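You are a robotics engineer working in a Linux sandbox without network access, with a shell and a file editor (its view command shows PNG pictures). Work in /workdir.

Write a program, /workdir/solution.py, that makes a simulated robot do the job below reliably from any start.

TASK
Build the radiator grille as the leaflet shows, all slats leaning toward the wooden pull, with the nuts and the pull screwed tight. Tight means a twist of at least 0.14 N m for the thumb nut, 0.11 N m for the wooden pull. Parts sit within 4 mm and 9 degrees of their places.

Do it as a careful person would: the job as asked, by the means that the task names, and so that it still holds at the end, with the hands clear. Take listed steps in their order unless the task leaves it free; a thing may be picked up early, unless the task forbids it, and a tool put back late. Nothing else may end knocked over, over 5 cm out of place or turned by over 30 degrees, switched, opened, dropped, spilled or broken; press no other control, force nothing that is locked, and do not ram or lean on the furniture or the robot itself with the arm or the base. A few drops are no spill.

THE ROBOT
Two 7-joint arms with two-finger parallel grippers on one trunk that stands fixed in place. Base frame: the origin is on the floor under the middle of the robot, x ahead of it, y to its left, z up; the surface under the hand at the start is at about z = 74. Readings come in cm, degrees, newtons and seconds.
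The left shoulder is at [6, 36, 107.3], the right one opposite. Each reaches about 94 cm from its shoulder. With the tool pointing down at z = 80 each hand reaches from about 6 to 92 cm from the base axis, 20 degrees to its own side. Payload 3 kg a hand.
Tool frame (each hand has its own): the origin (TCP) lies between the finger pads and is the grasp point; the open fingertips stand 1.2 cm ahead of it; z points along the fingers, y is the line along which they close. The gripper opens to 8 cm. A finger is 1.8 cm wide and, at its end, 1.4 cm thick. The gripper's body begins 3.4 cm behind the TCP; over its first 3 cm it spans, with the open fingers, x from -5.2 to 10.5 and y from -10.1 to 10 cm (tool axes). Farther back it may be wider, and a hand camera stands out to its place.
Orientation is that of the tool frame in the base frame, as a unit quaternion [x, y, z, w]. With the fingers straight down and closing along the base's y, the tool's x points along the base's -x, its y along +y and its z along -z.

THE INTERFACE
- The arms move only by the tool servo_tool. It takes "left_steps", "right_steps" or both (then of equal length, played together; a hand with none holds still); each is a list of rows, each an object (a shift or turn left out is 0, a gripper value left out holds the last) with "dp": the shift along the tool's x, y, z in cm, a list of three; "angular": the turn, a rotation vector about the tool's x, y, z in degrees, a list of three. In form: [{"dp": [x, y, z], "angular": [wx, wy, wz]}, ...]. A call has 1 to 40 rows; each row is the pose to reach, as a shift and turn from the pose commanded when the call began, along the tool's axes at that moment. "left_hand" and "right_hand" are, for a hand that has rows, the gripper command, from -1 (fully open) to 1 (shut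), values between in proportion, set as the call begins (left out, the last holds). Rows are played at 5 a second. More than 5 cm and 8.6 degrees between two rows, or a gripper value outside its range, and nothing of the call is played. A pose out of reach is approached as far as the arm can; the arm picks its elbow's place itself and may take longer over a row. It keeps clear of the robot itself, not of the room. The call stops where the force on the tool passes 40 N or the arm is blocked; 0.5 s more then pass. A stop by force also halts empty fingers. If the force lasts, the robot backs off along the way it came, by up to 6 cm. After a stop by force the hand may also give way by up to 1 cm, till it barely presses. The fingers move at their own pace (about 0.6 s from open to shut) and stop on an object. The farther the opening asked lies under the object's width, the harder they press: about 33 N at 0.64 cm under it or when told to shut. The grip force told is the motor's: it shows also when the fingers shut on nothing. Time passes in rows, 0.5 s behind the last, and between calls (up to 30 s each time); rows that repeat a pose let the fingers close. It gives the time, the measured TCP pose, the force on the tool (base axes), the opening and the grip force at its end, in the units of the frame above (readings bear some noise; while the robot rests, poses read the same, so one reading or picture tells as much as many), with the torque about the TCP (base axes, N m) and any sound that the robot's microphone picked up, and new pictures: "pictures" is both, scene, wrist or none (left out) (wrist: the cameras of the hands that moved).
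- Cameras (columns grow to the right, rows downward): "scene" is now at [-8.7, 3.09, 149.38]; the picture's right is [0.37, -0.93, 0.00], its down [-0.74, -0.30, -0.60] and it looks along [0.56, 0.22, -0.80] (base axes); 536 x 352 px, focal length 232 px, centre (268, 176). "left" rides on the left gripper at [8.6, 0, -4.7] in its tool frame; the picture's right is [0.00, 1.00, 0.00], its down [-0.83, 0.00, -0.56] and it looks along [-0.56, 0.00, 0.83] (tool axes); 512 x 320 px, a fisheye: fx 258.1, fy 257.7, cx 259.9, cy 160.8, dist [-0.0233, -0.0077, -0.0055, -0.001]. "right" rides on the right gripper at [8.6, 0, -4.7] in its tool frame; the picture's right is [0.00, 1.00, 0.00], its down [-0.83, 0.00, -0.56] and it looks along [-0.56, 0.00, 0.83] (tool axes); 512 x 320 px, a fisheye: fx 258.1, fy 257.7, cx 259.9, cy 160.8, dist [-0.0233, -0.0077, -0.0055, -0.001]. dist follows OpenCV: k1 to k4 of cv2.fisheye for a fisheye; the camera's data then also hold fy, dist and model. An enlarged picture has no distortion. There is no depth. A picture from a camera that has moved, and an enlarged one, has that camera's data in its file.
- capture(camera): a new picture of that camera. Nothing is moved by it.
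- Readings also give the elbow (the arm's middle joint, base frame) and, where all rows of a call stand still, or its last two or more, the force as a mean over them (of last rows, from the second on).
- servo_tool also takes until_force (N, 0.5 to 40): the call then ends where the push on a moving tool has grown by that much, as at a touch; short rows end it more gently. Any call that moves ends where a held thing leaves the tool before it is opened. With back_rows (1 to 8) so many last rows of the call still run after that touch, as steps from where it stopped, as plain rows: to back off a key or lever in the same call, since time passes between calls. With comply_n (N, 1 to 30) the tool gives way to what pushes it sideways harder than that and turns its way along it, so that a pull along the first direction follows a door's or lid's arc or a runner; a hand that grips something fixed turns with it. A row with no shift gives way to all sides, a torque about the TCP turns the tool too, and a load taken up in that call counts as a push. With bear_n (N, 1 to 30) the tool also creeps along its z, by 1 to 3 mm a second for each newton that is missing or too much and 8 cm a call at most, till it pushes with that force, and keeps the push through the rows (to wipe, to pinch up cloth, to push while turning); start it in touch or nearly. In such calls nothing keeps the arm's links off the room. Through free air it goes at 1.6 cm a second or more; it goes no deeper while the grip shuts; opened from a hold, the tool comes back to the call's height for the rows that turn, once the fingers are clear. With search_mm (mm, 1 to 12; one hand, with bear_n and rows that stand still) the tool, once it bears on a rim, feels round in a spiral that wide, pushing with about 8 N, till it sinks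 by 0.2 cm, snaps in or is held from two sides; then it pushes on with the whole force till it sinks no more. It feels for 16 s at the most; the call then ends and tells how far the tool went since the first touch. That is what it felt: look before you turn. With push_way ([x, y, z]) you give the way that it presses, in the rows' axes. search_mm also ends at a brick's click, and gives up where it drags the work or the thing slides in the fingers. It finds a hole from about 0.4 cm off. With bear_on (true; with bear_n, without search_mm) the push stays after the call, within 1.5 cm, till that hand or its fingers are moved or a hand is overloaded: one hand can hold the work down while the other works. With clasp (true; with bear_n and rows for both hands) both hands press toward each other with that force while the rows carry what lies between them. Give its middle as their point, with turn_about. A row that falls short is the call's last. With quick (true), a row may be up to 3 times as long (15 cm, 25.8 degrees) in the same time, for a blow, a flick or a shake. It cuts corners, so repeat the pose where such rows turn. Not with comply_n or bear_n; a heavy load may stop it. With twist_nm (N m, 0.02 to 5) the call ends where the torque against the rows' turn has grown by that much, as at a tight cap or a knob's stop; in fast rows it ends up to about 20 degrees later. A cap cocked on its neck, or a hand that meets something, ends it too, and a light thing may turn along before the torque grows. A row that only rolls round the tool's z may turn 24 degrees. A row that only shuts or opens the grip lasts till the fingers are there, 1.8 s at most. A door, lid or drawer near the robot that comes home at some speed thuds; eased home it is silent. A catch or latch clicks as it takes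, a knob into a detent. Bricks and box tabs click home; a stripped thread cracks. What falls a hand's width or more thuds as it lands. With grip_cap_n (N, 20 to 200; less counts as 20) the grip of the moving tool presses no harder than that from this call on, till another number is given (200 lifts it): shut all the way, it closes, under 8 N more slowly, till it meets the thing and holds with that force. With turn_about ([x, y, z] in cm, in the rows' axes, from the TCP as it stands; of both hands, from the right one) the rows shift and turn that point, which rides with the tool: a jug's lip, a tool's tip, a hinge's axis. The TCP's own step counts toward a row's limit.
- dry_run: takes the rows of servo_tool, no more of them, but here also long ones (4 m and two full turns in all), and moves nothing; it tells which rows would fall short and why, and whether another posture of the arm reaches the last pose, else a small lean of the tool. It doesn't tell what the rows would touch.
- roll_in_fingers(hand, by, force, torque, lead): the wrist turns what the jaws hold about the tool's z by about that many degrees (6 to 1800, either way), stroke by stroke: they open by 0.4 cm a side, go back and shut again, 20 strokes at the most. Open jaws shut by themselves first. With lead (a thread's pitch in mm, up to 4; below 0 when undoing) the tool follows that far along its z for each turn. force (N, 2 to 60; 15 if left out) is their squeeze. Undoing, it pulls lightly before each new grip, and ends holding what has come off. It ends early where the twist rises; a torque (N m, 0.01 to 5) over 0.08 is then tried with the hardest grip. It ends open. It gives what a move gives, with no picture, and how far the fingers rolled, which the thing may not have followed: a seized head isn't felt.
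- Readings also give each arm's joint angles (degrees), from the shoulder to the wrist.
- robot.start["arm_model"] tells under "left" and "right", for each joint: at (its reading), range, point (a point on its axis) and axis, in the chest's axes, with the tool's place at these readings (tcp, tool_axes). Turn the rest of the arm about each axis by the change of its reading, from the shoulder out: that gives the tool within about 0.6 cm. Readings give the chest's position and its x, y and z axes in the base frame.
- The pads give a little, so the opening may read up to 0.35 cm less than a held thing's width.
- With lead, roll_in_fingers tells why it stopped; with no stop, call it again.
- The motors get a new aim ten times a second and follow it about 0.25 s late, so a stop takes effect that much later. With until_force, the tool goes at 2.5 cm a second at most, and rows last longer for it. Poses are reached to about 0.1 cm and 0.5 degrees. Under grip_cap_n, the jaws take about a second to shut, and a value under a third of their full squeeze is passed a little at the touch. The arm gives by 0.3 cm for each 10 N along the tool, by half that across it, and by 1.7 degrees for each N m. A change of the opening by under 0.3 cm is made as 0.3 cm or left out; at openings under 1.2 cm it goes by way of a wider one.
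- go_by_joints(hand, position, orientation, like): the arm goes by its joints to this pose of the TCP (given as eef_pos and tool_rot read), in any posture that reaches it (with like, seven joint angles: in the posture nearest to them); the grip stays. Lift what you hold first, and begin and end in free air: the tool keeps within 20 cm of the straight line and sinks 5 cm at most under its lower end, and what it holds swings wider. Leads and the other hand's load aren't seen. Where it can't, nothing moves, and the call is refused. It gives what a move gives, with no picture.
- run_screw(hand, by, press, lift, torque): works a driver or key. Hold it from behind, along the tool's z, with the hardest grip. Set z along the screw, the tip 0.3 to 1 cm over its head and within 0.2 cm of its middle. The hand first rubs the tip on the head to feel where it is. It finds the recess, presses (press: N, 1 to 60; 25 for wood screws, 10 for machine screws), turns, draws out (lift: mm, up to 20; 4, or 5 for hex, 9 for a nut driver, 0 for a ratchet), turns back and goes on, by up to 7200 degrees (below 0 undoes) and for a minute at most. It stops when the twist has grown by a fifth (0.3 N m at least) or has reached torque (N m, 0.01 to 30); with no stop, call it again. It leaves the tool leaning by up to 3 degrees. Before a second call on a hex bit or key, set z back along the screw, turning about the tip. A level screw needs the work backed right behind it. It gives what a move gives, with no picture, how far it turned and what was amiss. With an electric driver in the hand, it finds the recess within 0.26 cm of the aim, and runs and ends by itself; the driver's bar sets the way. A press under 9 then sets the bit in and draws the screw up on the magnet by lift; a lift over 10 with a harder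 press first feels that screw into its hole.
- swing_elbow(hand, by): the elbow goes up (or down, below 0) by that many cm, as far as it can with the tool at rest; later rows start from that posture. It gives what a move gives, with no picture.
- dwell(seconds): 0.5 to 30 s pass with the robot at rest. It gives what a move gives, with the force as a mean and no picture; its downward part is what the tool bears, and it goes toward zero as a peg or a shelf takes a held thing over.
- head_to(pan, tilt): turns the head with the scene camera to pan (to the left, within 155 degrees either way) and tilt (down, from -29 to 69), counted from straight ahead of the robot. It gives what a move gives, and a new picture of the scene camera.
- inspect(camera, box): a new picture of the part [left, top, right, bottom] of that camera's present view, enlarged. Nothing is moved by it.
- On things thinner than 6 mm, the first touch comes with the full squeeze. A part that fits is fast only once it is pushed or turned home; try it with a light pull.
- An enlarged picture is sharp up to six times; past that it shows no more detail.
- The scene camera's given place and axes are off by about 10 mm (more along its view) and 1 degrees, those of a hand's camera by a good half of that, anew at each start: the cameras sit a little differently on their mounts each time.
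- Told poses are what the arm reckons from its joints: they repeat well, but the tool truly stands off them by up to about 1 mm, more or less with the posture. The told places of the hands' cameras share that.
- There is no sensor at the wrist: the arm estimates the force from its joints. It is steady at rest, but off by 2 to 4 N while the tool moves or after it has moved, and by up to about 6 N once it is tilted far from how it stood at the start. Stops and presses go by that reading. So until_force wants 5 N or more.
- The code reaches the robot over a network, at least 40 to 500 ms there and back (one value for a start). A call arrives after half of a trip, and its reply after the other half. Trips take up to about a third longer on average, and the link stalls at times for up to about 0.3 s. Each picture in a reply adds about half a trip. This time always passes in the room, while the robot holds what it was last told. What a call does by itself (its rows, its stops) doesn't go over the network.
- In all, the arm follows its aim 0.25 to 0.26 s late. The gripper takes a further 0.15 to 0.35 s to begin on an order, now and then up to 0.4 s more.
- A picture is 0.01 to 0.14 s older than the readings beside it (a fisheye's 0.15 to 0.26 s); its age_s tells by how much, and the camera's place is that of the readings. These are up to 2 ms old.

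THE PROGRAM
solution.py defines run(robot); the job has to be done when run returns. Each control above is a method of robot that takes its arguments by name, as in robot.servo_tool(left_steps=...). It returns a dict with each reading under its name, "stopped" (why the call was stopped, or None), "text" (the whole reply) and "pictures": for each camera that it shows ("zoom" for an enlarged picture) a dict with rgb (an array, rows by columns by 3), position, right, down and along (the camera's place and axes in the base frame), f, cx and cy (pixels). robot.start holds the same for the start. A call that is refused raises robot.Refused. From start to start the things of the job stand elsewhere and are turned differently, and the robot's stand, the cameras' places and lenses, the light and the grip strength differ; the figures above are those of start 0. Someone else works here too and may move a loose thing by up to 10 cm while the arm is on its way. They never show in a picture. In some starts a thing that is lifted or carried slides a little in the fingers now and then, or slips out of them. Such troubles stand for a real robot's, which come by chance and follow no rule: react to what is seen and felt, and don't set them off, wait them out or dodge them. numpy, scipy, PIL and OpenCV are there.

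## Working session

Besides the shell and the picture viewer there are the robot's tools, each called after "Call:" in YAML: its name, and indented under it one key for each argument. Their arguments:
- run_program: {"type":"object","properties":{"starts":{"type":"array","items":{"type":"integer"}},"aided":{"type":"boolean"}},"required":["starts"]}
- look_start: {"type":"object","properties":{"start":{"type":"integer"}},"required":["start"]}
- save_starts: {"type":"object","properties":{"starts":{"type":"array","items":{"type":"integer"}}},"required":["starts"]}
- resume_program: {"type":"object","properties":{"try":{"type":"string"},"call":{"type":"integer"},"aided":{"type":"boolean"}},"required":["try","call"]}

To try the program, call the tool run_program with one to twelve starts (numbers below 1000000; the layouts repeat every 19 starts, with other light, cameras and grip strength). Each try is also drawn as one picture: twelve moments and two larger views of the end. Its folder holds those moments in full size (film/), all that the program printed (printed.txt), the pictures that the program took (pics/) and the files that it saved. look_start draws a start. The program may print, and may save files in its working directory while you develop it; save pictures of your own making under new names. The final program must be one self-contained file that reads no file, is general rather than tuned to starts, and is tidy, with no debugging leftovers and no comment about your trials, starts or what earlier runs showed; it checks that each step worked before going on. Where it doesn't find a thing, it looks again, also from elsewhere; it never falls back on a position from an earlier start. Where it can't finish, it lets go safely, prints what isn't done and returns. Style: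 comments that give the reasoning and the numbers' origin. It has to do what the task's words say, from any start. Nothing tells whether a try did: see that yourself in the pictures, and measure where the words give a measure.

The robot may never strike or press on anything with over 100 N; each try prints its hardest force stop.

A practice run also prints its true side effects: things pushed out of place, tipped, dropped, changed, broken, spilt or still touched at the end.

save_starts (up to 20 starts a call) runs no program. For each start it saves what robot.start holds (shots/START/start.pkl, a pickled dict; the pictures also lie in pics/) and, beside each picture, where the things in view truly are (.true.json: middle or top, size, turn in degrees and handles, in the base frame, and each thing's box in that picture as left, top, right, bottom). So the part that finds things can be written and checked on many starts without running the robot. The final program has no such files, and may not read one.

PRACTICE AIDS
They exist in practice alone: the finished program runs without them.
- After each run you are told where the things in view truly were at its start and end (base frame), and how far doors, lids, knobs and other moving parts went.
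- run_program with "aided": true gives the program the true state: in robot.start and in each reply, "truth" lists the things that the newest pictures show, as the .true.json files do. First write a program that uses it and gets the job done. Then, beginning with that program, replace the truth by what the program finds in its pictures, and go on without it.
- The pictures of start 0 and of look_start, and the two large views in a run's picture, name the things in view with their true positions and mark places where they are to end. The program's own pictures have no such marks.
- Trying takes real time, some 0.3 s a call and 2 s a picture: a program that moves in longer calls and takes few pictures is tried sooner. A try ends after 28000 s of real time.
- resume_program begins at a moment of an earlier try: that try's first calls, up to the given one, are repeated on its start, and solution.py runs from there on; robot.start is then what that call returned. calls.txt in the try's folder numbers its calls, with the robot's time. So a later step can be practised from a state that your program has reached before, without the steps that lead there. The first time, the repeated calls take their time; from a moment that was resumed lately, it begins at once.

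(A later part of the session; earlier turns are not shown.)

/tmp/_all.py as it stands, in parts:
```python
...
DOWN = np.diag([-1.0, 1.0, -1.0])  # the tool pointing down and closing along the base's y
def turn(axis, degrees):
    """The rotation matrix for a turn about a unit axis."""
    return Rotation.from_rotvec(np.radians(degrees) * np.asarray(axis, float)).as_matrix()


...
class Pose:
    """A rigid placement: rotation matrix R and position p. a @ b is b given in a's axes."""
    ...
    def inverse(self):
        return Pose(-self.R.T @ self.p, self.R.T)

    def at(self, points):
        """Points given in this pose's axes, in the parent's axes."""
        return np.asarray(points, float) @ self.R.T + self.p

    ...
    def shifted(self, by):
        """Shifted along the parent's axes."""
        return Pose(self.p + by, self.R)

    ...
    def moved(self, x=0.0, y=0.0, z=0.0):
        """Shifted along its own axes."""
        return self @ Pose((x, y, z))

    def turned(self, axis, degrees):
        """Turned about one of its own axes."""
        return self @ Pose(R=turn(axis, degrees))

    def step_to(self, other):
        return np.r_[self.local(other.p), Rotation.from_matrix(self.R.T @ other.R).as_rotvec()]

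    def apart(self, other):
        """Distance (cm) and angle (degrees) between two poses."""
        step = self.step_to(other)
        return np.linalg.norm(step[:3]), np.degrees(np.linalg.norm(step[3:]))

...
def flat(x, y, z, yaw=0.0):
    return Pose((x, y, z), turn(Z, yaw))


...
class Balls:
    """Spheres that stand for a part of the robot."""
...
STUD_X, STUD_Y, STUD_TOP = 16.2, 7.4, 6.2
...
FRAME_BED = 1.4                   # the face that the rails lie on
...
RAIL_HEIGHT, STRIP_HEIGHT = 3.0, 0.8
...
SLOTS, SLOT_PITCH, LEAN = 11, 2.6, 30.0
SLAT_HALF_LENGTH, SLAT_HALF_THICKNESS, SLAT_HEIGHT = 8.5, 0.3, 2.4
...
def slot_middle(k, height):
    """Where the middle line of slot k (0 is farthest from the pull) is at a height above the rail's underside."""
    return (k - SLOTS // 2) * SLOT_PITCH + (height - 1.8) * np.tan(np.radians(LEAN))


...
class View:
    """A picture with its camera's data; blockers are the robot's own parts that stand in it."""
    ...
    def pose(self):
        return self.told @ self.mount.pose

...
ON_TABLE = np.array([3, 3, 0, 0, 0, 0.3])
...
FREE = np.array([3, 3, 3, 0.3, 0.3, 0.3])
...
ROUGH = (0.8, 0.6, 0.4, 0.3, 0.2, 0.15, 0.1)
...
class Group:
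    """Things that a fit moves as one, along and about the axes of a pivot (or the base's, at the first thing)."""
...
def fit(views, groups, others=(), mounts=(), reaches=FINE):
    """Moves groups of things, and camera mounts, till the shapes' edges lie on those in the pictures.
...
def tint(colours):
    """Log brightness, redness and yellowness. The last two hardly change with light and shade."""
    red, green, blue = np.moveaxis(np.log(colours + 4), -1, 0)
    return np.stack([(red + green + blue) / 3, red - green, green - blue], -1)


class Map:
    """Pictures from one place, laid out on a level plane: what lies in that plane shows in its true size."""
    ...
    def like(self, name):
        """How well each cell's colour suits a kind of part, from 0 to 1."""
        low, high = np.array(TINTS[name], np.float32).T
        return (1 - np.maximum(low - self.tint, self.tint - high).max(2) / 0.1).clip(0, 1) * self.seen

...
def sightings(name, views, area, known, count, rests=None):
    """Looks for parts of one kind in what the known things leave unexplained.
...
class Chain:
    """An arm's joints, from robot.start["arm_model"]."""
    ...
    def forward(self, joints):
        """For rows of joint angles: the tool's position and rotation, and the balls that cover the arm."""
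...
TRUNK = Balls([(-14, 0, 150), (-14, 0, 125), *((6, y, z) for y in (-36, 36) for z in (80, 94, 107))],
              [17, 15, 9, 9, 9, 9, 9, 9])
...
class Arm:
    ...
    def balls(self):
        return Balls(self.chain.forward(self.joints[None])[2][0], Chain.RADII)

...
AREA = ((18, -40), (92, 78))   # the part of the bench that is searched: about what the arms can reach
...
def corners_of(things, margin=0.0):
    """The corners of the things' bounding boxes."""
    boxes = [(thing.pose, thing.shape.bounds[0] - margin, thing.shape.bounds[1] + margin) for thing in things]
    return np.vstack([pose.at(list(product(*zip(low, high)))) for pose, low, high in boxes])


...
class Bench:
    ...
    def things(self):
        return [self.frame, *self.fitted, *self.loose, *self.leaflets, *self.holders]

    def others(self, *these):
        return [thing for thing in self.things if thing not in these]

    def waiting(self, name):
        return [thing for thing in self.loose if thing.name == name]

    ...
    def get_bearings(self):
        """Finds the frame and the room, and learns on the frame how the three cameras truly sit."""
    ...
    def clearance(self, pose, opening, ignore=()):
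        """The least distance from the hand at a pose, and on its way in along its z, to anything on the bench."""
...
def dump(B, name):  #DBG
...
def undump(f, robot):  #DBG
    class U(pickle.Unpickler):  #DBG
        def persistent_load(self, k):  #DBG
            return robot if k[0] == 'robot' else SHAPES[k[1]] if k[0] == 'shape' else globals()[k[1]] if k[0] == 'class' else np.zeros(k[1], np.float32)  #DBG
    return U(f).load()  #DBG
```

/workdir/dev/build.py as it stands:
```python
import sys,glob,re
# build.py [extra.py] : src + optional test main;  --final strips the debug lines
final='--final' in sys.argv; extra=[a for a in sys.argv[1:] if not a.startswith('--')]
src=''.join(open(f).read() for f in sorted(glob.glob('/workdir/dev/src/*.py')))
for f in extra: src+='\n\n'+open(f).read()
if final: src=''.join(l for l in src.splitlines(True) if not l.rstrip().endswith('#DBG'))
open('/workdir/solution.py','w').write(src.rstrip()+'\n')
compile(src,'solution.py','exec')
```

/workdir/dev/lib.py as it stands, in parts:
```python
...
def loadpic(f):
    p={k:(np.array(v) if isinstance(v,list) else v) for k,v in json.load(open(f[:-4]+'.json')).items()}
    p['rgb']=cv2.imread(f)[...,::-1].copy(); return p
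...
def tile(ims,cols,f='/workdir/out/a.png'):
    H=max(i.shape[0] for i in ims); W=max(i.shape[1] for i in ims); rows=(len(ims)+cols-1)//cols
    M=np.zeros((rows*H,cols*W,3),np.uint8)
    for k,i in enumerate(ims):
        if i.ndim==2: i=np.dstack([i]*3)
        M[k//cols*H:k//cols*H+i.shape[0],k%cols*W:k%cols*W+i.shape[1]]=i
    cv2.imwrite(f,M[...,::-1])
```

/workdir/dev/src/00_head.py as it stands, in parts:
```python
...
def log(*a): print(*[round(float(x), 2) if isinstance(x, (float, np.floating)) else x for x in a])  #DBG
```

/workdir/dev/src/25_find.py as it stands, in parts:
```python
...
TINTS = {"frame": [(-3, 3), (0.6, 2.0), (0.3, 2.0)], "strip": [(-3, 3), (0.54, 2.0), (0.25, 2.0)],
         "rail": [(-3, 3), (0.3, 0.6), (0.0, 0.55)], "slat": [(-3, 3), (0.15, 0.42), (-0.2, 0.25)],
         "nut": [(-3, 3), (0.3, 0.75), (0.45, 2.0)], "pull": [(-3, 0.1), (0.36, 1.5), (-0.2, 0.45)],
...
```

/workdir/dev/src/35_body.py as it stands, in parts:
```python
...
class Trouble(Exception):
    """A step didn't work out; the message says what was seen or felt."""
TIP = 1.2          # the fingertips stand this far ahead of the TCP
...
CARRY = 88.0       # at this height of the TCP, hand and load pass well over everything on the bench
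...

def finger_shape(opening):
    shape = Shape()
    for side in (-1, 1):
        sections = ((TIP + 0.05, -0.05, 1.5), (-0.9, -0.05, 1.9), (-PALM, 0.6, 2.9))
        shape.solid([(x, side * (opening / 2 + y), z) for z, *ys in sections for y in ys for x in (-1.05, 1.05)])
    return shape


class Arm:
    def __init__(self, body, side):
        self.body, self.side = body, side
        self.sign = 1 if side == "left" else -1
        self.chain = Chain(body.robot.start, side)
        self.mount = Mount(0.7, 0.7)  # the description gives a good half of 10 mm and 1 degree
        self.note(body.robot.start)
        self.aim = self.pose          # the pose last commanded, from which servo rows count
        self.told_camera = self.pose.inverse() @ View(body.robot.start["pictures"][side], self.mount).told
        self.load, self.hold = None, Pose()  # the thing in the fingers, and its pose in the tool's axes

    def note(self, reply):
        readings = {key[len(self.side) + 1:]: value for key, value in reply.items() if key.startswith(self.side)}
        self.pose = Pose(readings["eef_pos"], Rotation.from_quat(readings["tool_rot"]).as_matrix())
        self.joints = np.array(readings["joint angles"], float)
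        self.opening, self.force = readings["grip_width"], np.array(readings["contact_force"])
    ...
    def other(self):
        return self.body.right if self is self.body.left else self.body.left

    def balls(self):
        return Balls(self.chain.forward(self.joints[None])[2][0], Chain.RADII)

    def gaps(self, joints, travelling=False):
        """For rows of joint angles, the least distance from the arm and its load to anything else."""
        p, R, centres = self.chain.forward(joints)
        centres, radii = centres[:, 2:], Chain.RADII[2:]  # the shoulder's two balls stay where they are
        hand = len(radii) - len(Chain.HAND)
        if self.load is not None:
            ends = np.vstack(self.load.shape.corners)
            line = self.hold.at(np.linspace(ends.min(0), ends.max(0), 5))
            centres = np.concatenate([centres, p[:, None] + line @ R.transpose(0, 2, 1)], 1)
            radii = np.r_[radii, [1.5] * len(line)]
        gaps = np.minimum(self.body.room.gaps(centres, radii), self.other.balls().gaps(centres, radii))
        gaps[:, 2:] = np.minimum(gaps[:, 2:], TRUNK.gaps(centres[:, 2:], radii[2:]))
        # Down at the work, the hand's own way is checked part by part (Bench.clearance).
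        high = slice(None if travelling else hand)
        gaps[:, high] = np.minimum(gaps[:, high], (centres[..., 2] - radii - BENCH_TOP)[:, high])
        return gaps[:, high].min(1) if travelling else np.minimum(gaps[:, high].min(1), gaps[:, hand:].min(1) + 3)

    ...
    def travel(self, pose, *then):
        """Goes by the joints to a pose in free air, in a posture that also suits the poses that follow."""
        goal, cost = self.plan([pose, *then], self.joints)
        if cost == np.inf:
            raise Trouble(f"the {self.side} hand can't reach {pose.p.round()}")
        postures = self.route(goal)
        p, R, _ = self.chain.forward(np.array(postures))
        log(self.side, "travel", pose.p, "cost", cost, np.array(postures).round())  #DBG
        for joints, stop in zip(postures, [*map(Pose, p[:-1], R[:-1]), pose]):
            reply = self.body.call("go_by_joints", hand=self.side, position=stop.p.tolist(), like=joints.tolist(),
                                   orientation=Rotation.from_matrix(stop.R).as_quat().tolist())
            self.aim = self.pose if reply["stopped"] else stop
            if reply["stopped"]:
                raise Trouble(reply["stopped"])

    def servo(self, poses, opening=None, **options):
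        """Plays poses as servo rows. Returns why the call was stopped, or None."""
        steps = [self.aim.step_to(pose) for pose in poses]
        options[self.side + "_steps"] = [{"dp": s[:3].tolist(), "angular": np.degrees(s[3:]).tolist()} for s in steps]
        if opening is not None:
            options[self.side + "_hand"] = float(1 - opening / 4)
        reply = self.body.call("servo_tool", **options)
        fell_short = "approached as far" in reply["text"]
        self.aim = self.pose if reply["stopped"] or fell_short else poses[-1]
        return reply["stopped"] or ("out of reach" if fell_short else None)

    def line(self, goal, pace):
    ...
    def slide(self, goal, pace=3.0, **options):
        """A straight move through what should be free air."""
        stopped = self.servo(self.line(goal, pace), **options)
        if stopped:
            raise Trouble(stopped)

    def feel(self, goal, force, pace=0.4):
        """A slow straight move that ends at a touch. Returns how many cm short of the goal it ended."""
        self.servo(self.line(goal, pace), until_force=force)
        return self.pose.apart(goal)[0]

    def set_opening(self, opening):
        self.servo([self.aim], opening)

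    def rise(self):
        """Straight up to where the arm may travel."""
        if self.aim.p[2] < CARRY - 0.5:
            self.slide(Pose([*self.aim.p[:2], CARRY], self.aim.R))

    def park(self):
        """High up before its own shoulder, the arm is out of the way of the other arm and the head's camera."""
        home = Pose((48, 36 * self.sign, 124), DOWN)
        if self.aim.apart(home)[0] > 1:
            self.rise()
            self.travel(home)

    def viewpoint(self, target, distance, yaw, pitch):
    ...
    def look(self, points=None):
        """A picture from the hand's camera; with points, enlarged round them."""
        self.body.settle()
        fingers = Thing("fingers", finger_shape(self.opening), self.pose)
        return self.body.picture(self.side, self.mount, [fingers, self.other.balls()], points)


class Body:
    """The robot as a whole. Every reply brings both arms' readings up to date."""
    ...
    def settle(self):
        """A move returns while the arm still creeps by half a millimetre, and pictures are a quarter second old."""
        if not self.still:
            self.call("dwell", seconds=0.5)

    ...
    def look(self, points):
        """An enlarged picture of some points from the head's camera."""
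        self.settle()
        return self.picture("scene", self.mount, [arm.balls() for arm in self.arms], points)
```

```bash
cd /workdir; ls runs/015_start3 dev/src; head -12 runs/015_start3/printed.txt; cd dev; cat >> lib.py <<'E'
class Rb: pass
def state(path):
    return undump(open(path,'rb'),Rb())
def runpics(run):
    return sorted(glob.glob(f'/workdir/runs/{run}/pics/*.png'))
E
cat > /tmp/v.py <<'E'
import sys; sys.path.insert(0,'/workdir/dev')
from lib import *
B=state('/workdir/runs/015_start3/state.pkl')
fs=runpics('015_start3'); print([f[-12:] for f in fs])
V=[View(loadpic(f),B.body.mount,[a.balls() for a in B.body.arms]) for f in fs[-4:]]
known=[B.frame,*B.leaflets,*B.waiting('strip'),*B.waiting('rail')]
F=sightings('slat',V,AREA,known,12)
for t in F: print(t.pose.p,round(t.pose.yaw),t.sureness,t.share,t.score)
plan=Map(V,77,((25,30),(72,60)))
ims=[cv2.resize((x*255).clip(0,255).astype(np.uint8),None,fx=3,fy=3,interpolation=0) for x in (plan.like('slat'),plan.tint[...,1],plan.tint[...,2]+0.3,(plan.tint[...,0]+2)/3)]
tile(ims,2)
print(B.body.mount.bench_tint)
E
python3 /tmp/v.py
```

```text
dev/src:
00_head.py
10_geometry.py
15_parts.py
20_vision.py
25_find.py
30_arm.py
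35_body.py
40_bench.py
90_debug.py

runs/015_start3:
calls.txt
film
film.png
pics
printed.txt
solution.py
state.pkl
right travel [ 48. -36. 124.] cost 0.35 [[  3. -25.  -2. 119.  -1.  86.   1.]]
left travel [ 48.  36. 124.] cost 0.41 [[-16. -25.  12. 119.   5.  86.  -5.]]
room 24.62 60.25 [(array([ 75.64, -58.38]), 1), (array([76.16,  9.4 ]), -2)]
left travel [54.22 13.1  94.18] cost 0.4 [[ 21.  18.   4. 112.  -1.  70.   1.]]
left travel [53.82 20.47 93.86] cost 0.47 [[ 11.   6.  10. 132. -13.  48. -51.]]
left travel [50.16 13.12 92.98] cost 0.24 [[ 28.   4.  -1. 137.   0.  39. -23.]]
left travel [55.87 18.   94.13] cost 0.42 [[ 20.  20.  -3. 110.   8.  75.  13.]]
left travel [51.6   7.04 93.86] cost 0.38 [[ 28.  11.   2. 125.  11.  49.  57.]]
left share 0.98 mount [ 0.19 -0.12 -0.56] [-0.28 -0.26  0.07] frame [55.39 12.28 74.  ] 89.06
     [np.float64(0.9696969696969697)] [ 0.01 -0.01 -0.02] 0.0
     [np.float64(0.9782330345710627)] [-0.    0.01  0.  ] -0.0
     [np.float64(0.9818417639429312)] [ 0.02  0.   -0.  ] 0.04
['000_left.png', '00_right.png', '00_scene.png', '03_scene.png', '005_zoom.png', '006_zoom.png', '007_zoom.png', '008_zoom.png', '012_zoom.png', '016_zoom.png', '019_zoom.png', '023_zoom.png', '027_zoom.png', '032_zoom.png', '036_zoom.png', '039_zoom.png', '043_zoom.png', '046_zoom.png', '050_zoom.png', '051_zoom.png', '052_zoom.png', '053_zoom.png']
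[ 48.842 -13.323  74.6  ] 178 0.9226190476190477 0.9226190476190477 1.8269453318855404
[64.213 46.992 74.6  ] 98 0.5898549897028199 0.9184397163120568 1.8760795469310942
[61.24  46.522 74.6  ] 98 0.5005105442189156 0.9042553191489362 1.6145891290204526
[52.433 45.3   74.6  ] 98 0.4947435012971512 0.8754208754208754 1.5811134143830714
[55.401 45.732 74.6  ] 98 0.49079702255573676 0.851063829787234 1.6013758307566013
[49.462 44.883 74.6  ] 98 0.4884508233121101 0.8617021276595744 1.586275846894312
[37.619 43.205 74.6  ] 98 0.457623255940584 0.8269230769230769 1.6484592619329645
[46.497 44.458 74.6  ] 98 0.43696494136296266 0.8226950354609929 1.6381847014336992
[43.537 44.034 74.6  ] 98 0.42617216389229956 0.8191489361702128 1.651093716644588
[40.572 43.603 74.6  ] 98 0.41970594389161814 0.8352059925093633 1.579767066022128
[34.654 42.799 74.6  ] 98 0.41099646750916824 0.8439716312056738 1.6690702049071837
[58.312 46.126 74.6  ] 98 0.39499188864484747 0.7340425531914894 1.6028951309457975
[ 4.587 -0.197  0.268]
```

View /workdir/out/a.png

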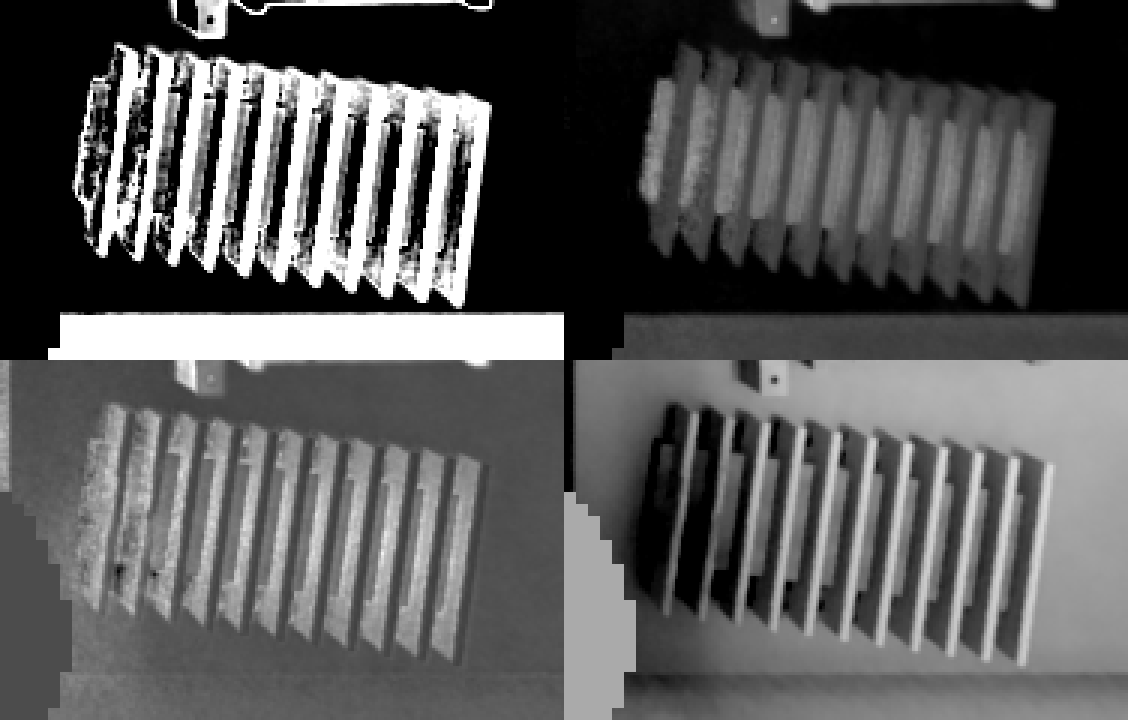

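```bash
cd /workdir/dev; python3 - <<'E'
p='src/25_find.py'; s=open(p).read()
s=s.replace('"slat": [(-3, 3), (0.15, 0.42), (-0.2, 0.25)]','"slat": [(-3, 3), (0.13, 0.42), (-0.2, 0.45)]')
open(p,'w').write(s)
p='src/35_body.py'; s=open(p).read()
s=s.replace('''        self.load, self.hold = None, Pose()  # the thing in the fingers, and its pose in the tool's axes
''','''        self.load, self.hold = None, Pose()  # the thing in the fingers, and its pose in the tool's axes
        # High up before its own shoulder, the arm is out of the way of the other arm and the head's camera.
        self.home = Pose((48, 36 * self.sign, 124), DOWN)
        postures = self.chain.postures(self.home)
        self.at_home = self.balls(postures[np.abs(postures[:, [0, 2, 4, 6]]).sum(1).argmin()])
''')
s=s.replace('''    def balls(self):
        return Balls(self.chain.forward(self.joints[None])[2][0], Chain.RADII)
''','''    def balls(self, joints=None):
        return Balls(self.chain.forward((self.joints if joints is None else joints)[None])[2][0], Chain.RADII)
''')
s=s.replace('''        gaps = np.minimum(self.body.room.gaps(centres, radii), self.other.balls().gaps(centres, radii))
''','''        other = self.other.balls() if travelling else self.other.at_home
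        gaps = np.minimum(self.body.room.gaps(centres, radii), other.gaps(centres, radii))
''')
s=s.replace('''        """High up before its own shoulder, the arm is out of the way of the other arm and the head's camera."""
        home = Pose((48, 36 * self.sign, 124), DOWN)
        if self.aim.apart(home)[0] > 1:
            self.rise()
            self.travel(home)
''','''        if self.aim.apart(self.home)[0] > 1:
            self.travel(self.home)
''')
s=s.replace('''        goal, cost = self.plan([pose, *then], self.joints)
''','''        self.rise()
        goal, cost = self.plan([pose, *then], self.joints)
''')
s=s.replace('''        self.aim = self.pose if reply["stopped"] or fell_short else poses[-1]
''','''        self.aim = self.pose if reply["stopped"] or fell_short else poses[-1]
        log("   servo", len(poses), self.pose.p, "err", self.pose.p - poses[-1].p, np.degrees(poses[-1].step_to(self.pose)[3:]), "F", self.force, "w", self.opening, reply[self.side + "_gripper_force"])  #DBG
''')
s=s.replace('''        if self.aim.p[2] < CARRY - 0.5:
            self.slide(Pose([*self.aim.p[:2], CARRY], self.aim.R))
''','''        if self.aim.p[2] < CARRY - 2.5:
            self.slide(above(self.aim))
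''')
s=s.replace('''def finger_shape(opening):''','''def above(pose):
    return Pose([*pose.p[:2], CARRY], pose.R)


def finger_shape(opening):''')
open(p,'w').write(s)
E
cat > src/50_skills.py <<'E'


# ----------------------------------------------------------------------------------------------
# Taking parts and putting them in their places
# ----------------------------------------------------------------------------------------------

WIDTH = {"rail": 2.2, "strip": 2.2, "slat": 0.6, "nut": 2.2, "pull": 2.8}     # between the fingers
OPENING = {"rail": 3.2, "strip": 3.2, "slat": 1.5, "nut": 3.4, "pull": 4.0}   # to go round the part
TOUCH = 7.0   # N; the force reading is off by up to 4 N while the tool moves
# How a part may shift in the fingers: along the pads and about the line between them.
IN_HAND = np.array([0.5, 0.05, 0.3, 0.005, 0.05, 0.01])


def grips(places, height, yaws=(0, 180)):
    """Tool poses in a part's axes: from above, at these places along it."""
    return [flat(x, 0, height, yaw) @ Pose(R=DOWN) for x in places for yaw in yaws]


class Fitter:
    def __init__(self, robot):
        self.body = Body(robot)
        self.bench = Bench(self.body)

    def effort(self, arm, pose, thing):
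        """How awkward it is to bring the open hand down to a pose; infinite where it can't be done."""
        room = self.bench.clearance(pose, OPENING[thing.name], [thing])
        return arm.plan([above(pose), pose])[1] + 10 * max(0.0, 0.5 - room) + (100 if room < 0 else 0)

    def choose(self, things, holds, seats):
        """The easiest (arm, thing, grip, seat) for bringing one of some things to one of some seats."""
        choices = []
        for arm, grip in product(self.body.arms, holds):
            taking = [(self.effort(arm, thing.pose @ grip, thing), thing) for thing in things]
            (cost, thing) = min(taking, key=lambda choice: choice[0])
            if cost < np.inf:
                choices += [(cost + self.effort(arm, seat @ grip, thing), arm, thing, grip, seat) for seat in seats]
        cost, *best = min(choices, key=lambda choice: choice[0], default=[np.inf])
        if cost == np.inf:
            raise Trouble(f"neither hand reaches both a {things[0].name} and its place")
        log("choose", best[0].side, best[1].name, best[1].pose.p, "grip", best[2].p, round(best[2].yaw), "seat", best[3].p, "cost", cost)  #DBG
        return best

    def take(self, arm, thing, grip):
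        bench = self.bench
        arm.other.park()
        arm.travel(above(thing.pose @ grip).moved(x=2), thing.pose @ grip)
        arm.set_opening(OPENING[thing.name])
        before = thing.pose  #DBG
        share, = fit([arm.look(corners_of([thing], 2))], [Group([thing], ON_TABLE)], bench.others(thing), reaches=ROUGH)
        log("take share", share, thing.pose.p, thing.pose.yaw, "moved", before.apart(thing.pose))  #DBG
        if share < 0.55:
            raise Trouble(f"the {thing.name} isn't where it was seen")
        target = thing.pose @ grip
        arm.slide(target.moved(z=-2.5))
        if arm.feel(target, TOUCH) > 0.3:
            raise Trouble(f"the fingers met something on the way down to the {thing.name}")
        arm.set_opening(0)
        if abs(arm.opening - WIDTH[thing.name] + 0.15) > 0.35:
            raise Trouble(f"the fingers closed to {arm.opening} cm on what should be a {thing.name}")
        arm.load, arm.hold = thing, arm.pose.inverse() @ thing.pose
        log("hold", grip.inverse().step_to(arm.hold))  #DBG
        arm.hold = grip.inverse()
        arm.rise()

    def look_at_work(self, arm):
        """One picture shows both the grille and the part in the fingers, so the camera's own errors cancel."""
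        bench, thing = self.bench, arm.load
        grille = Group([bench.frame, *bench.fitted], ON_TABLE)
        before, held = bench.frame.pose, arm.hold  #DBG
        arm.body.settle()
        view = arm.look()
        shares = fit([view], [grille, Group([thing], IN_HAND, arm.pose)], bench.things, reaches=ROUGH[2:])
        arm.hold = arm.pose.inverse() @ thing.pose
        log("work", np.array(shares), "frame moved", bench.frame.pose.p - before.p, bench.frame.pose.yaw - before.yaw, "slid", held.step_to(arm.hold)[:3], np.degrees(held.step_to(arm.hold)[3:]))  #DBG
        return shares

    def let_go(self, arm):
        thing, arm.load = arm.load, None
        arm.set_opening(OPENING[thing.name])
        arm.slide(arm.aim.moved(z=-3))
        return thing

    def confirm(self, arm, thing, seat):
        bench = self.bench
        arm.slide(above(arm.aim).moved(x=2))
        thing.pose = bench.frame.pose @ seat
        share, = fit([arm.look()], [Group([thing], FREE / 10)], bench.others(thing))
        log("confirm", share, (bench.frame.pose @ seat).step_to(thing.pose))  #DBG
        bench.loose.remove(thing)
        bench.fitted.append(thing)

    def fit_bar(self, name, height, holds, turns):
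        bench = self.bench
        seats = [flat(0, side * STUD_Y, height, yaw) for side in (-1, 1) for yaw in turns]
        seats = [seat for seat in seats if all(np.linalg.norm(bench.frame.pose.at(seat.p) - bar.pose.p) > 1 for bar in bench.fitted)]
        arm, bar, grip, place = self.choose(bench.waiting(name), holds, [bench.frame.pose @ seat for seat in seats])
        seat = bench.frame.pose.inverse() @ place
        self.take(arm, bar, grip)
        arm.travel(above(place @ grip), place @ grip)
        self.look_at_work(arm)
        goal = bench.frame.pose @ seat @ arm.hold.inverse()
        over = STUD_TOP - height
        arm.slide(goal.shifted((over + 0.6) * Z))
        short = arm.feel(goal.shifted((over - 0.6) * Z), TOUCH, 0.25)
        log("short", short)  #DBG
        short = arm.feel(goal.shifted(0.1 * Z), TOUCH)
        log("short", short)  #DBG
        self.let_go(arm)
        self.confirm(arm, bar, seat)

    def fit_rail(self):
        self.fit_bar("rail", FRAME_BED, grips([-0.9], RAIL_HEIGHT), [0])

    def fit_strip(self):
        self.fit_bar("strip", FRAME_BED + RAIL_HEIGHT, grips([0], TIP + 0.15), [0, 180])

    def fit_slat(self, k):
        bench = self.bench
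        middle = Pose((slot_middle(k, 1.74), 0, FRAME_BED + 1.74), turn(Y, LEAN))
        seats = [middle.turned(Z, yaw).moved(z=-SLAT_HEIGHT / 2) for yaw in (90, -90)]
        holds = [grip.moved(x=1.0) for grip in grips([0], SLAT_HEIGHT)]
        arm, slat, grip, place = self.choose(bench.waiting("slat"), holds, [bench.frame.pose @ seat for seat in seats])
        seat = bench.frame.pose.inverse() @ place
        self.take(arm, slat, grip)
        arm.travel((place @ grip).moved(z=-10), place @ grip)
        self.look_at_work(arm)
        goal = bench.frame.pose @ seat @ arm.hold.inverse()
        early = next((d for d in np.arange(0.1, 2.0, 0.1) if bench.clearance(goal.moved(z=-d), OPENING["slat"], [slat]) > 0.3), 2.0)
        arm.slide(goal.moved(z=-3.4))
        short = arm.feel(goal.moved(z=-early), TOUCH, 0.3)
        log("early", early, "short", short)  #DBG
        self.let_go(arm)
        self.confirm(arm, slat, seat)
E
cat > t5.py <<'E'
def run(robot):
    F=Fitter(robot); F.bench.get_bearings()
    dump(F,'s0.pkl')
    for k in range(2): F.fit_rail()
    dump(F,'s1.pkl')
    for k in range(2): F.fit_slat(k)
    dump(F,'s2.pkl')
E
python3 build.py t5.py
```

```text
(no output)
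```

Call:
run_program:
  starts: [3]

```text
start 3: the program crashed; ended at 118 s after 83 calls; force stops 0; side effects: none; picture: runs/016_start3/film.png
truly, at the start (base frame, cm): grille frame middle [55.3, 12.2, 77.1], turned -91.0 degrees; slotted rail middle [34.4, 10.4, 75.5], turned -91.0 degrees; cover strip middle [50.5, -12.1, 75.6], turned -2.0 degrees; slotted rail middle [42.2, 15.4, 75.5], turned -90.0 degrees; cover strip middle [50.3, -17.5, 75.6], turned -2.0 degrees; louvre slat middle [34.6, 42.7, 75.8], turned 8.0 degrees; louvre slat middle [37.5, 43.2, 75.8], turned 8.0 degrees; louvre slat middle [40.5, 43.6, 75.8], turned 8.0 degrees; louvre slat middle [43.5, 44.0, 75.8], turned 8.0 degrees; louvre slat middle [46.4, 44.4, 75.8], turned 8.0 degrees; louvre slat middle [49.4, 44.9, 75.8], turned 8.0 degrees; louvre slat middle [52.4, 45.3, 75.8], turned 8.0 degrees; louvre slat middle [55.4, 45.7, 75.8], turned 8.0 degrees; louvre slat middle [58.3, 46.2, 75.8], turned 8.0 degrees; louvre slat middle [61.3, 46.6, 75.8], turned 8.0 degrees; louvre slat middle [64.3, 47.0, 75.8], turned 8.0 degrees
truly, at the end (base frame, cm): grille frame middle [55.3, 12.2, 77.1], turned -91.0 degrees; slotted rail middle [62.7, 12.1, 76.9], turned -91.0 degrees; cover strip middle [50.5, -12.1, 75.6], turned -2.0 degrees; slotted rail middle [47.9, 12.3, 76.9], turned -91.0 degrees; cover strip middle [50.3, -17.5, 75.6], turned -2.0 degrees; louvre slat middle [34.6, 42.7, 75.8], turned 8.0 degrees; louvre slat middle [37.5, 43.2, 75.8], turned 8.0 degrees; louvre slat middle [40.5, 43.6, 75.8], turned 8.0 degrees; louvre slat middle [43.5, 44.0, 75.8], turned 8.0 degrees; louvre slat middle [46.4, 44.4, 75.8], turned 8.0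 degrees; louvre slat middle [49.4, 44.9, 75.8], turned 8.0 degrees; louvre slat middle [52.4, 45.3, 75.8], turned 8.0 degrees; louvre slat middle [55.4, 45.7, 75.8], turned 8.0 degrees; louvre slat middle [58.3, 46.2, 75.8], turned 8.0 degrees; louvre slat middle [61.3, 46.6, 75.8], turned 8.0 degrees; louvre slat middle [64.3, 47.0, 75.8], turned 8.0 degrees
 0.07] F [ 0.  -0.5  2.3] w 2.18 29.0
hold [-0.01  0.03  0.04  0.    0.    0.  ]
   [servo_tool 103s] right joints allow a turn about the tool's z of: [180.0, -210.0]
   servo 6 [42.26 16.21 88.01] err [-0.   -0.01  0.01] [-0.24  0.08  0.07] F [ 1.8 -1.6  0.1] w 2.18 29.3
right travel [48.   13.16 88.  ] cost 2.23 [[ 45.  31.   5. 105.  -4.  44. -37.]]
work [0.96 0.95] frame moved [-0.01 -0.03 -0.  ] -0.01 slid [0.04 0.07 0.07] [0.01 0.08 0.11]
   [servo_tool 107s] right joints allow a turn about the tool's z of: [190.0, -200.0]
   servo 3 [47.9  13.14 83.67] err [-0.02 -0.04 -0.06] [ 0.01  0.08 -0.21] F [ 1.3 -0.5  2.7] w 2.18 29.2
   [servo_tool 109s] right joints allow a turn about the tool's z of: [190.0, -200.0]
   servo 8 [47.92 13.19 82.56] err [-0.    0.01  0.03] [ 0.01  0.08 -0.21] F [-0.2 -0.8  1.2] w 2.18 28.8
short 0.03
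   [servo_tool 113s] right joints allow a turn about the tool's z of: [190.0, -200.0]
   servo 17 [47.93 13.18 78.43] err [ 0.01  0.   -0.  ] [ 0.01  0.08 -0.21] F [ 0.9 -1.8  2. ] w 2.18 28.9
short 0.01
   [servo_tool 114s] right joints allow a turn about the tool's z of: [190.0, -200.0]
   servo 1 [47.94 13.19 78.45] err [0.02 0.01 0.02] [ 0.01  0.08 -0.21] F [ 0.9 -1.4  3.1] w 3.17 0.0
   [servo_tool 115s] right joints allow a turn about the tool's z of: [190.0, -200.0]
   servo 2 [47.87 13.16 81.37] err [-0.05 -0.02 -0.06] [ 0.01  0.08 -0.21] F [0.5 0.4 0.9] w 3.17 0.0
   [servo_tool 117s] right joints allow a turn about the tool's z of: [190.0, -200.0]
   servo 4 [47.85 11.15 88.01] err [-0.03 -0.03  0.01] [ 0.01  0.08 -0.21] F [ 1.7 -0.5 -0.3] w 3.17 0.1
confirm 0.96 [-0.01  0.03  0.02 -0.    0.    0.  ]
Traceback (most recent call last):
  File "solution.py", line 1406, in run
    for k in range(2): F.fit_slat(k)
                       ~~~~~~~~~~^^^
  File "solution.py", line 1371, in fit_slat
    arm, slat, grip, place = self.choose(bench.waiting("slat"), holds, [bench.frame.pose @ seat for seat in seats])
                             ~~~~~~~~~~~^^^^^^^^^^^^^^^^^^^^^^^^^^^^^^^^^^^^^^^^^^^^^^^^^^^^^^^^^^^^^^^^^^^^^^^^^^^
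  File "solution.py", line 1288, in choose
    raise Trouble(f"neither hand reaches both a {things[0].name} and its place")
<run_path>.Trouble: neither hand reaches both a slat and its place
```

```bash
cd /workdir/dev; grep -v "joints allow" ../runs/016_start3/printed.txt | sed -n '28,62p' | cut -c1-200; cat > /tmp/v.py <<'E'
import sys; sys.path.insert(0,'/workdir/dev')
from lib import *
F=state('/workdir/runs/016_start3/s1.pkl'); B=F.bench
print(len(B.waiting('slat')))
middle = Pose((slot_middle(0, 1.74), 0, FRAME_BED + 1.74), turn(Y, LEAN))
seats = [middle.turned(Z, yaw).moved(z=-SLAT_HEIGHT / 2) for yaw in (90, -90)]
holds = [grip.moved(x=1.0) for grip in grips([0], SLAT_HEIGHT)]
arm=F.body.left
for g in holds:
    print([round(F.effort(arm,t.pose@g,t),1) for t in B.waiting('slat')])
    print([round(B.clearance(t.pose@g,1.5,[t]),2) for t in B.waiting('slat')])
    print([(F.effort(arm,B.frame.pose@s@g,B.waiting('slat')[0]),B.clearance(B.frame.pose@s@g,1.5)) for s in seats])
E
python3 /tmp/v.py
```

```text
stud redness [np.float32(0.19156265), np.float32(0.5634167)]
right travel [ 48. -36. 124.] cost 0.68 [[  3. -25.  -2. 119.  -1.  86.   1.]]
scene share 0.97 [ 0.06 -0.97  1.16] [-0.52  0.6   0.61]
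room 26.38 58.25 [(array([ 74.69, -59.1 ]), 0), (array([75.98,  8.39]), -3)]
strip [([50.6, -12.1], 178, np.float64(0.92)), ([50.4, -17.5], 178, np.float64(0.79))]
rail [([42.3, 15.3], -91, np.float64(0.89)), ([34.5, 10.4], -91, np.float64(0.88))]
slat [([34.7, 42.9], 98, np.float64(0.9)), ([64.3, 47.0], 98, np.float64(0.83)), ([37.7, 43.3], 98, np.float64(0.79)), ([52.5, 45.3], 98, np.float64(0.76)), ([49.6, 44.9], 98, np.float64(0.75)), ([43.
pull [([78.1, -23.2], 82, np.float64(0.75))]
nut [([68.6, 13.3], -1, np.float64(0.82)), ([44.7, -30.3], 1, np.float64(0.81)), ([56.0, -27.1], -2, np.float64(0.81)), ([46.7, -24.6], 5, np.float64(0.74))]
choose right rail [34.53 10.44 74.  ] grip [-0.9  0.   3. ] 0 seat [62.81 12.03 75.4 ] cost 8.96
right travel [34.51  9.34 88.  ] cost 4.52 [[ 51.  15.   7. 130.  -3.  35. -29.]]
   servo 1 [34.53  9.35 87.98] err [ 0.02  0.01 -0.02] [ 0.    0.16 -0.27] F [ 2.3 -0.6  3.5] w 3.17 0.2
take share 0.98 [34.52 10.37 74.  ] -90.93 moved (np.float64(0.06852007200289702), np.float64(0.012918279723298943))
   servo 5 [34.47 11.26 79.45] err [-0.07 -0.01 -0.05] [-0.08  0.24 -0.28] F [0.8 1.8 2.8] w 3.17 0.0
   servo 10 [34.54 11.28 77.01] err [0.   0.01 0.01] [ 0.    0.16 -0.28] F [ 1.8 -1.7  1.4] w 3.17 0.1
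   servo 1 [34.54 11.28 77.03] err [0.   0.01 0.03] [ 0.    0.16 -0.28] F [ 1.4 -1.5  1.5] w 2.16 28.9
hold [ 0.   -0.01 -0.03 -0.    0.   -0.  ]
   servo 6 [34.51 11.29 88.08] err [-0.03  0.02  0.08] [ 0.    0.16 -0.28] F [ 1.  -0.3 -1.4] w 2.16 28.9
right travel [62.82 12.93 88.  ] cost 2.62 [[ 39.  49.   3.  73.  -3.  58. -47.]]
work [0.98 0.94] frame moved [-0.02 -0.04  0.  ] -0.01 slid [0.04 0.06 0.  ] [-0.02  0.12 -0.05]
   servo 3 [62.72 12.9  83.81] err [-0.02 -0.04  0.01] [ 0.23 -0.04  0.12] F [ 1.4 -0.4  1.1] w 2.16 29.1
   servo 8 [62.74 12.95 82.59] err [ 0.    0.01 -0.01] [ 0.06 -0.04  0.12] F [-0.1 -1.6  1.5] w 2.16 29.3
short 0.02
   servo 17 [62.71 12.93 78.47] err [-0.03 -0.01 -0.03] [ 0.23 -0.04  0.12] F [ 0.2 -0.2  1.3] w 2.18 28.9
short 0.04
   servo 1 [62.72 12.94 78.52] err [-0.02  0.    0.02] [ 0.14 -0.12  0.12] F [ 0.1 -0.6  2.3] w 3.17 0.1
   servo 2 [62.74 12.96 81.45] err [ 0.    0.02 -0.05] [ 0.06 -0.04  0.12] F [0.5 0.4 0.4] w 3.17 0.2
   servo 4 [62.72 10.89 88.04] err [ 0.02 -0.05  0.04] [ 0.14 -0.12  0.12] F [0.4 0.1 0.7] w 3.17 0.0
confirm 0.92 [-0.02  0.01  0.02  0.    0.   -0.  ]
choose right rail [42.29 15.33 74.  ] grip [-0.9  0.   3. ] 0 seat [47.99 12.26 75.4 ] cost 115.42
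right travel [42.28 14.23 88.  ] cost 4.2 [[ 49.  27.   5. 112.  -3.  42. -33.]]
   servo 1 [42.3  14.24 87.97] err [ 0.02  0.01 -0.03] [-0.24  0.08  0.08] F [ 2.8 -1.   2. ] w 3.17 0.1
take share 0.98 [42.25 15.32 74.  ] -90.58 moved (np.float64(0.04498905815590358), np.float64(0.010744261605371657))
   servo 5 [42.23 16.24 79.48] err [-0.03  0.02 -0.02] [-0.24  0.08  0.07] F [ 0.6 -0.5  3.7] w 3.17 0.0
   servo 10 [42.24 16.22 77.06] err [-0.02  0.    0.06] [-0.24  0.08  0.07] F [ 0.  -1.   2.6] w 3.17 0.1
10
[np.float64(inf), np.float64(3.9), np.float64(11.1), np.float64(6.5), np.float64(6.9), np.float64(8.4), np.float64(7.0), np.float64(9.2), np.float64(8.0), np.float64(7.0)]
[np.float64(0.24), np.float64(1.8), np.float64(0.22), np.float64(0.24), np.float64(0.24), np.float64(0.24), np.float64(0.19), np.float64(0.22), np.float64(0.24), np.float64(0.19)]
[(np.float64(inf), np.float64(1.5025112069431041)), (np.float64(inf), np.float64(1.5025112069430957))]
[np.float64(13.4), np.float64(114.6), np.float64(10.6), np.float64(7.1), np.float64(7.2), np.float64(8.5), np.float64(7.9), np.float64(9.1), np.float64(8.5), np.float64(8.2)]
[np.float64(0.24), np.float64(-0.38), np.float64(0.22), np.float64(0.25), np.float64(0.24), np.float64(0.24), np.float64(0.19), np.float64(0.22), np.float64(0.24), np.float64(0.19)]
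[(np.float64(inf), np.float64(1.5025112069431)), (np.float64(inf), np.float64(1.5025112069431024))]
```

```bash
cd /workdir/dev; cat > /tmp/v.py <<'E'
import sys; sys.path.insert(0,'/workdir/dev')
from lib import *
F=state('/workdir/runs/016_start3/s1.pkl'); B=F.bench
print(sorted(round(t.pose.p[0],1) for t in B.waiting('slat')))
middle = Pose((slot_middle(0, 1.74), 0, FRAME_BED + 1.74), turn(Y, LEAN))
seats = [middle.turned(Z, yaw).moved(z=-SLAT_HEIGHT / 2) for yaw in (90, -90)]
g=grips([0], SLAT_HEIGHT)[0].moved(x=1)
arm=F.body.left
print(arm.chain.limits.T)
for s in seats:
    P=B.frame.pose@s@g; print(P.p,P.R[:,2],P.R[:,0])
    for pose in (P,above(P),P.moved(z=-10)):
        q=arm.chain.postures(pose); print(len(q), arm.gaps(q).max() if len(q) else None, q[arm.gaps(q).argmax()] if len(q) else '')
        if len(q):
            c=arm.chain.forward(q[arm.gaps(q).argmax()][None])[2][0]; print('  z',c[:,2]-Chain.RADII-81,'\n  room',F.body.room.gaps(c,Chain.RADII),'\n  other',arm.other.at_home.gaps(c,Chain.RADII),'\n  trunk',TRUNK.gaps(c,Chain.RADII))
import matplotlib; matplotlib.use('Agg'); import matplotlib.pyplot as plt
plt.figure(figsize=(9,6)); plt.plot(-B.clutter[:,1],B.clutter[:,0],'r.',ms=3)
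for t in B.things:
    p=t.pose.at(t.shape.points) if len(t.shape.points) else corners_of([t]); plt.plot(-p[:,1],p[:,0],'.',ms=1)
plt.axis('equal'); plt.tight_layout(); plt.savefig('/workdir/out/a.png')
E
python3 /tmp/v.py
```

```text
[np.float64(34.7), np.float64(37.7), np.float64(40.7), np.float64(43.6), np.float64(46.6), np.float64(49.6), np.float64(52.5), np.float64(55.5), np.float64(58.4), np.float64(64.3)]
[[-164.  -99. -164.    6. -164.  -33. -209.]
 [ 164.   99.  164.  174.  164.  179.  119.]]
[54.608 24.545 78.179] [ 0.009  0.5   -0.866] [-1.     0.019 -0.   ]
81 0.3440294649596609 [-80.935 -90.999 105.738 123.205  70.297  66.084 -17.   ]
  z [19.3   19.3   19.023 18.746 22.784 11.235 15.145 12.754  7.603  4.995  7.821  0.344  4.674 -3.518 -6.518  1.495 -5.005 -0.754  2.441] 
  room [ 6.246  9.445 22.869 38.468 40.717 39.835 47.23  45.13  37.668 27.269 30.261 19.928 21.757 19.836 18.942 20.046 17.025 29.279 20.53 ] 
  other [52.81  50.841 35.957 20.626 19.727 21.071 14.85  23.348 33.902 43.138 44.24  55.728 51.006 66.719 65.067 61.348 57.513 60.083 52.388] 
  trunk [-9.496 -9.49  -0.184  2.122  7.226 12.529 14.604 23.705 33.559 38.157 31.555 37.193 37.627 37.097 38.296 36.941 39.571 30.76  36.908]
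87 10.16271614681564 [-100.725  -28.484  121.498  130.97    -5.547   44.662   25.   ]
  z [19.3   19.3   33.185 47.07  47.958 43.078 47.807 39.398 27.335 18.162 20.788 10.163 14.493  6.3    3.3   11.314  4.814  9.065 12.26 ] 
  room [ 8.479  7.378 14.699 22.18  22.703 30.818 33.17  35.889 42.923 37.985 34.672 24.252 26.08  23.89  22.407 24.37  21.155 33.128 24.854] 
  other [50.582 53.059 45.768 39.266 42.268 34.457 32.702 36.241 35.662 39.257 41.551 49.632 45.157 60.584 58.342 55.826 50.604 56.485 46.435] 
  trunk [-9.489 -9.497  0.072 10.516 17.968 10.349 19.3   22.201 25.498 30.548 29.505 36.806 37.895 37.19  38.632 36.632 39.655 30.675 36.973]
83 9.00218331353959 [-102.57   -30.448  128.001  126.337   -4.402   47.689   29.   ]
  z [19.3   19.3   32.919 46.537 46.863 42.07  46.838 38.455 26.548 17.402 19.901  9.002 13.332  5.14   2.14  10.153  3.653  7.904 11.099] 
  room [ 8.684  7.174 15.128 23.062 24.405 31.821 34.868 38.142 46.355 37.711 34.962 23.584 25.412 23.222 21.739 23.702 20.487 32.46  24.186] 
  other [50.374 53.259 45.317 38.624 40.924 33.647 31.098 34.158 33.162 36.241 37.955 46.337 41.723 57.32  55.426 52.249 47.813 53.298 43.059] 
  trunk [-9.489 -9.497  0.068 10.508 17.959  9.646 18.942 23.273 27.418 32.881 31.726 38.489 39.8   38.389 40.264 37.637 41.761 32.546 38.719]
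[56.608 24.507 78.179] [ 0.009  0.5   -0.866] [ 1.    -0.019  0.   ]
79 0.3420336734406817 [ -83.956  -92.471  104.742  119.512   70.361   67.249 -197.   ]
  z [19.3   19.3   18.617 17.934 22.135 10.541 14.518 12.318  7.393  4.993  7.819  0.342  4.672 -6.518 -3.518 -5.005  1.495 -0.754  2.441] 
  room [ 6.585  9.147 22.966 38.662 40.675 39.587 47.283 45.633 35.877 25.485 28.476 18.144 19.972 16.978 17.938 17.025 20.047 11.577 18.736] 
  other [52.476 51.183 35.835 20.273 20.165 21.694 15.73  24.475 35.334 43.119 44.137 55.894 51.185 65.219 66.868 57.513 61.348 64.281 52.565] 
  trunk [-9.495 -9.491 -0.192  3.743  8.989 14.272 16.32  24.368 34.806 39.8   33.292 39.075 39.495 40.221 39.066 39.57  36.941 49.258 38.793]
85 10.160915515773553 [-102.197  -32.549  121.679  127.237   -1.025   45.467 -159.   ]
  z [19.3   19.3   32.616 45.932 46.852 41.357 46.463 38.378 26.588 17.768 20.503 10.161 14.491  3.301  6.301  4.814 11.314  9.065 12.26 ] 
  room [ 8.643  7.215 15.624 24.056 24.473 32.33  34.936 37.526 44.014 35.761 34.036 22.467 24.296 20.612 22.096 21.155 24.37  15.9   23.059] 
  other [50.416 53.219 44.77  37.74  40.821 33.827 31.422 35.386 34.474 38.651 41.154 49.815 45.355 58.509 60.746 50.604 55.826 58.137 46.63 ] 
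  trunk [-9.489 -9.497  0.063  9.802 17.959 10.327 19.785 23.065 27.515 32.847 31.301 38.702 39.754 40.545 39.156 39.655 36.632 49.199 38.856]
76 9.000390232559866 [-103.11   -34.552  127.     122.614   -0.018   48.569 -155.   ]
  z [19.3   19.3   32.311 45.322 45.727 40.291 45.456 37.411 25.777 17.    19.625  9.    13.331  2.14   5.14   3.653 10.153  7.904 11.099] 
  room [ 8.744  7.114 16.057 24.94  26.055 33.276 36.516 39.666 46.694 35.533 33.293 21.799 23.628 19.944 21.428 20.487 23.702 15.232 22.392] 
  other [50.314 53.317 44.303 37.085 39.593 33.056 29.941 33.426 32.027 35.655 37.599 46.53  41.934 55.6   57.49  47.813 52.248 55.034 43.265] 
  trunk [-9.489 -9.498  0.057  9.491 17.95   9.58  18.749 24.1   29.353 35.092 33.459 40.327 41.596 42.12  40.311 41.76  37.637 50.516 40.543]Traceback (most recent call last):
  File "/tmp/v.py", line 16, in <module>
    import matplotlib; matplotlib.use('Agg'); import matplotlib.pyplot as plt
    ^^^^^^^^^^^^^^^^^
ModuleNotFoundError: No module named 'matplotlib'
```

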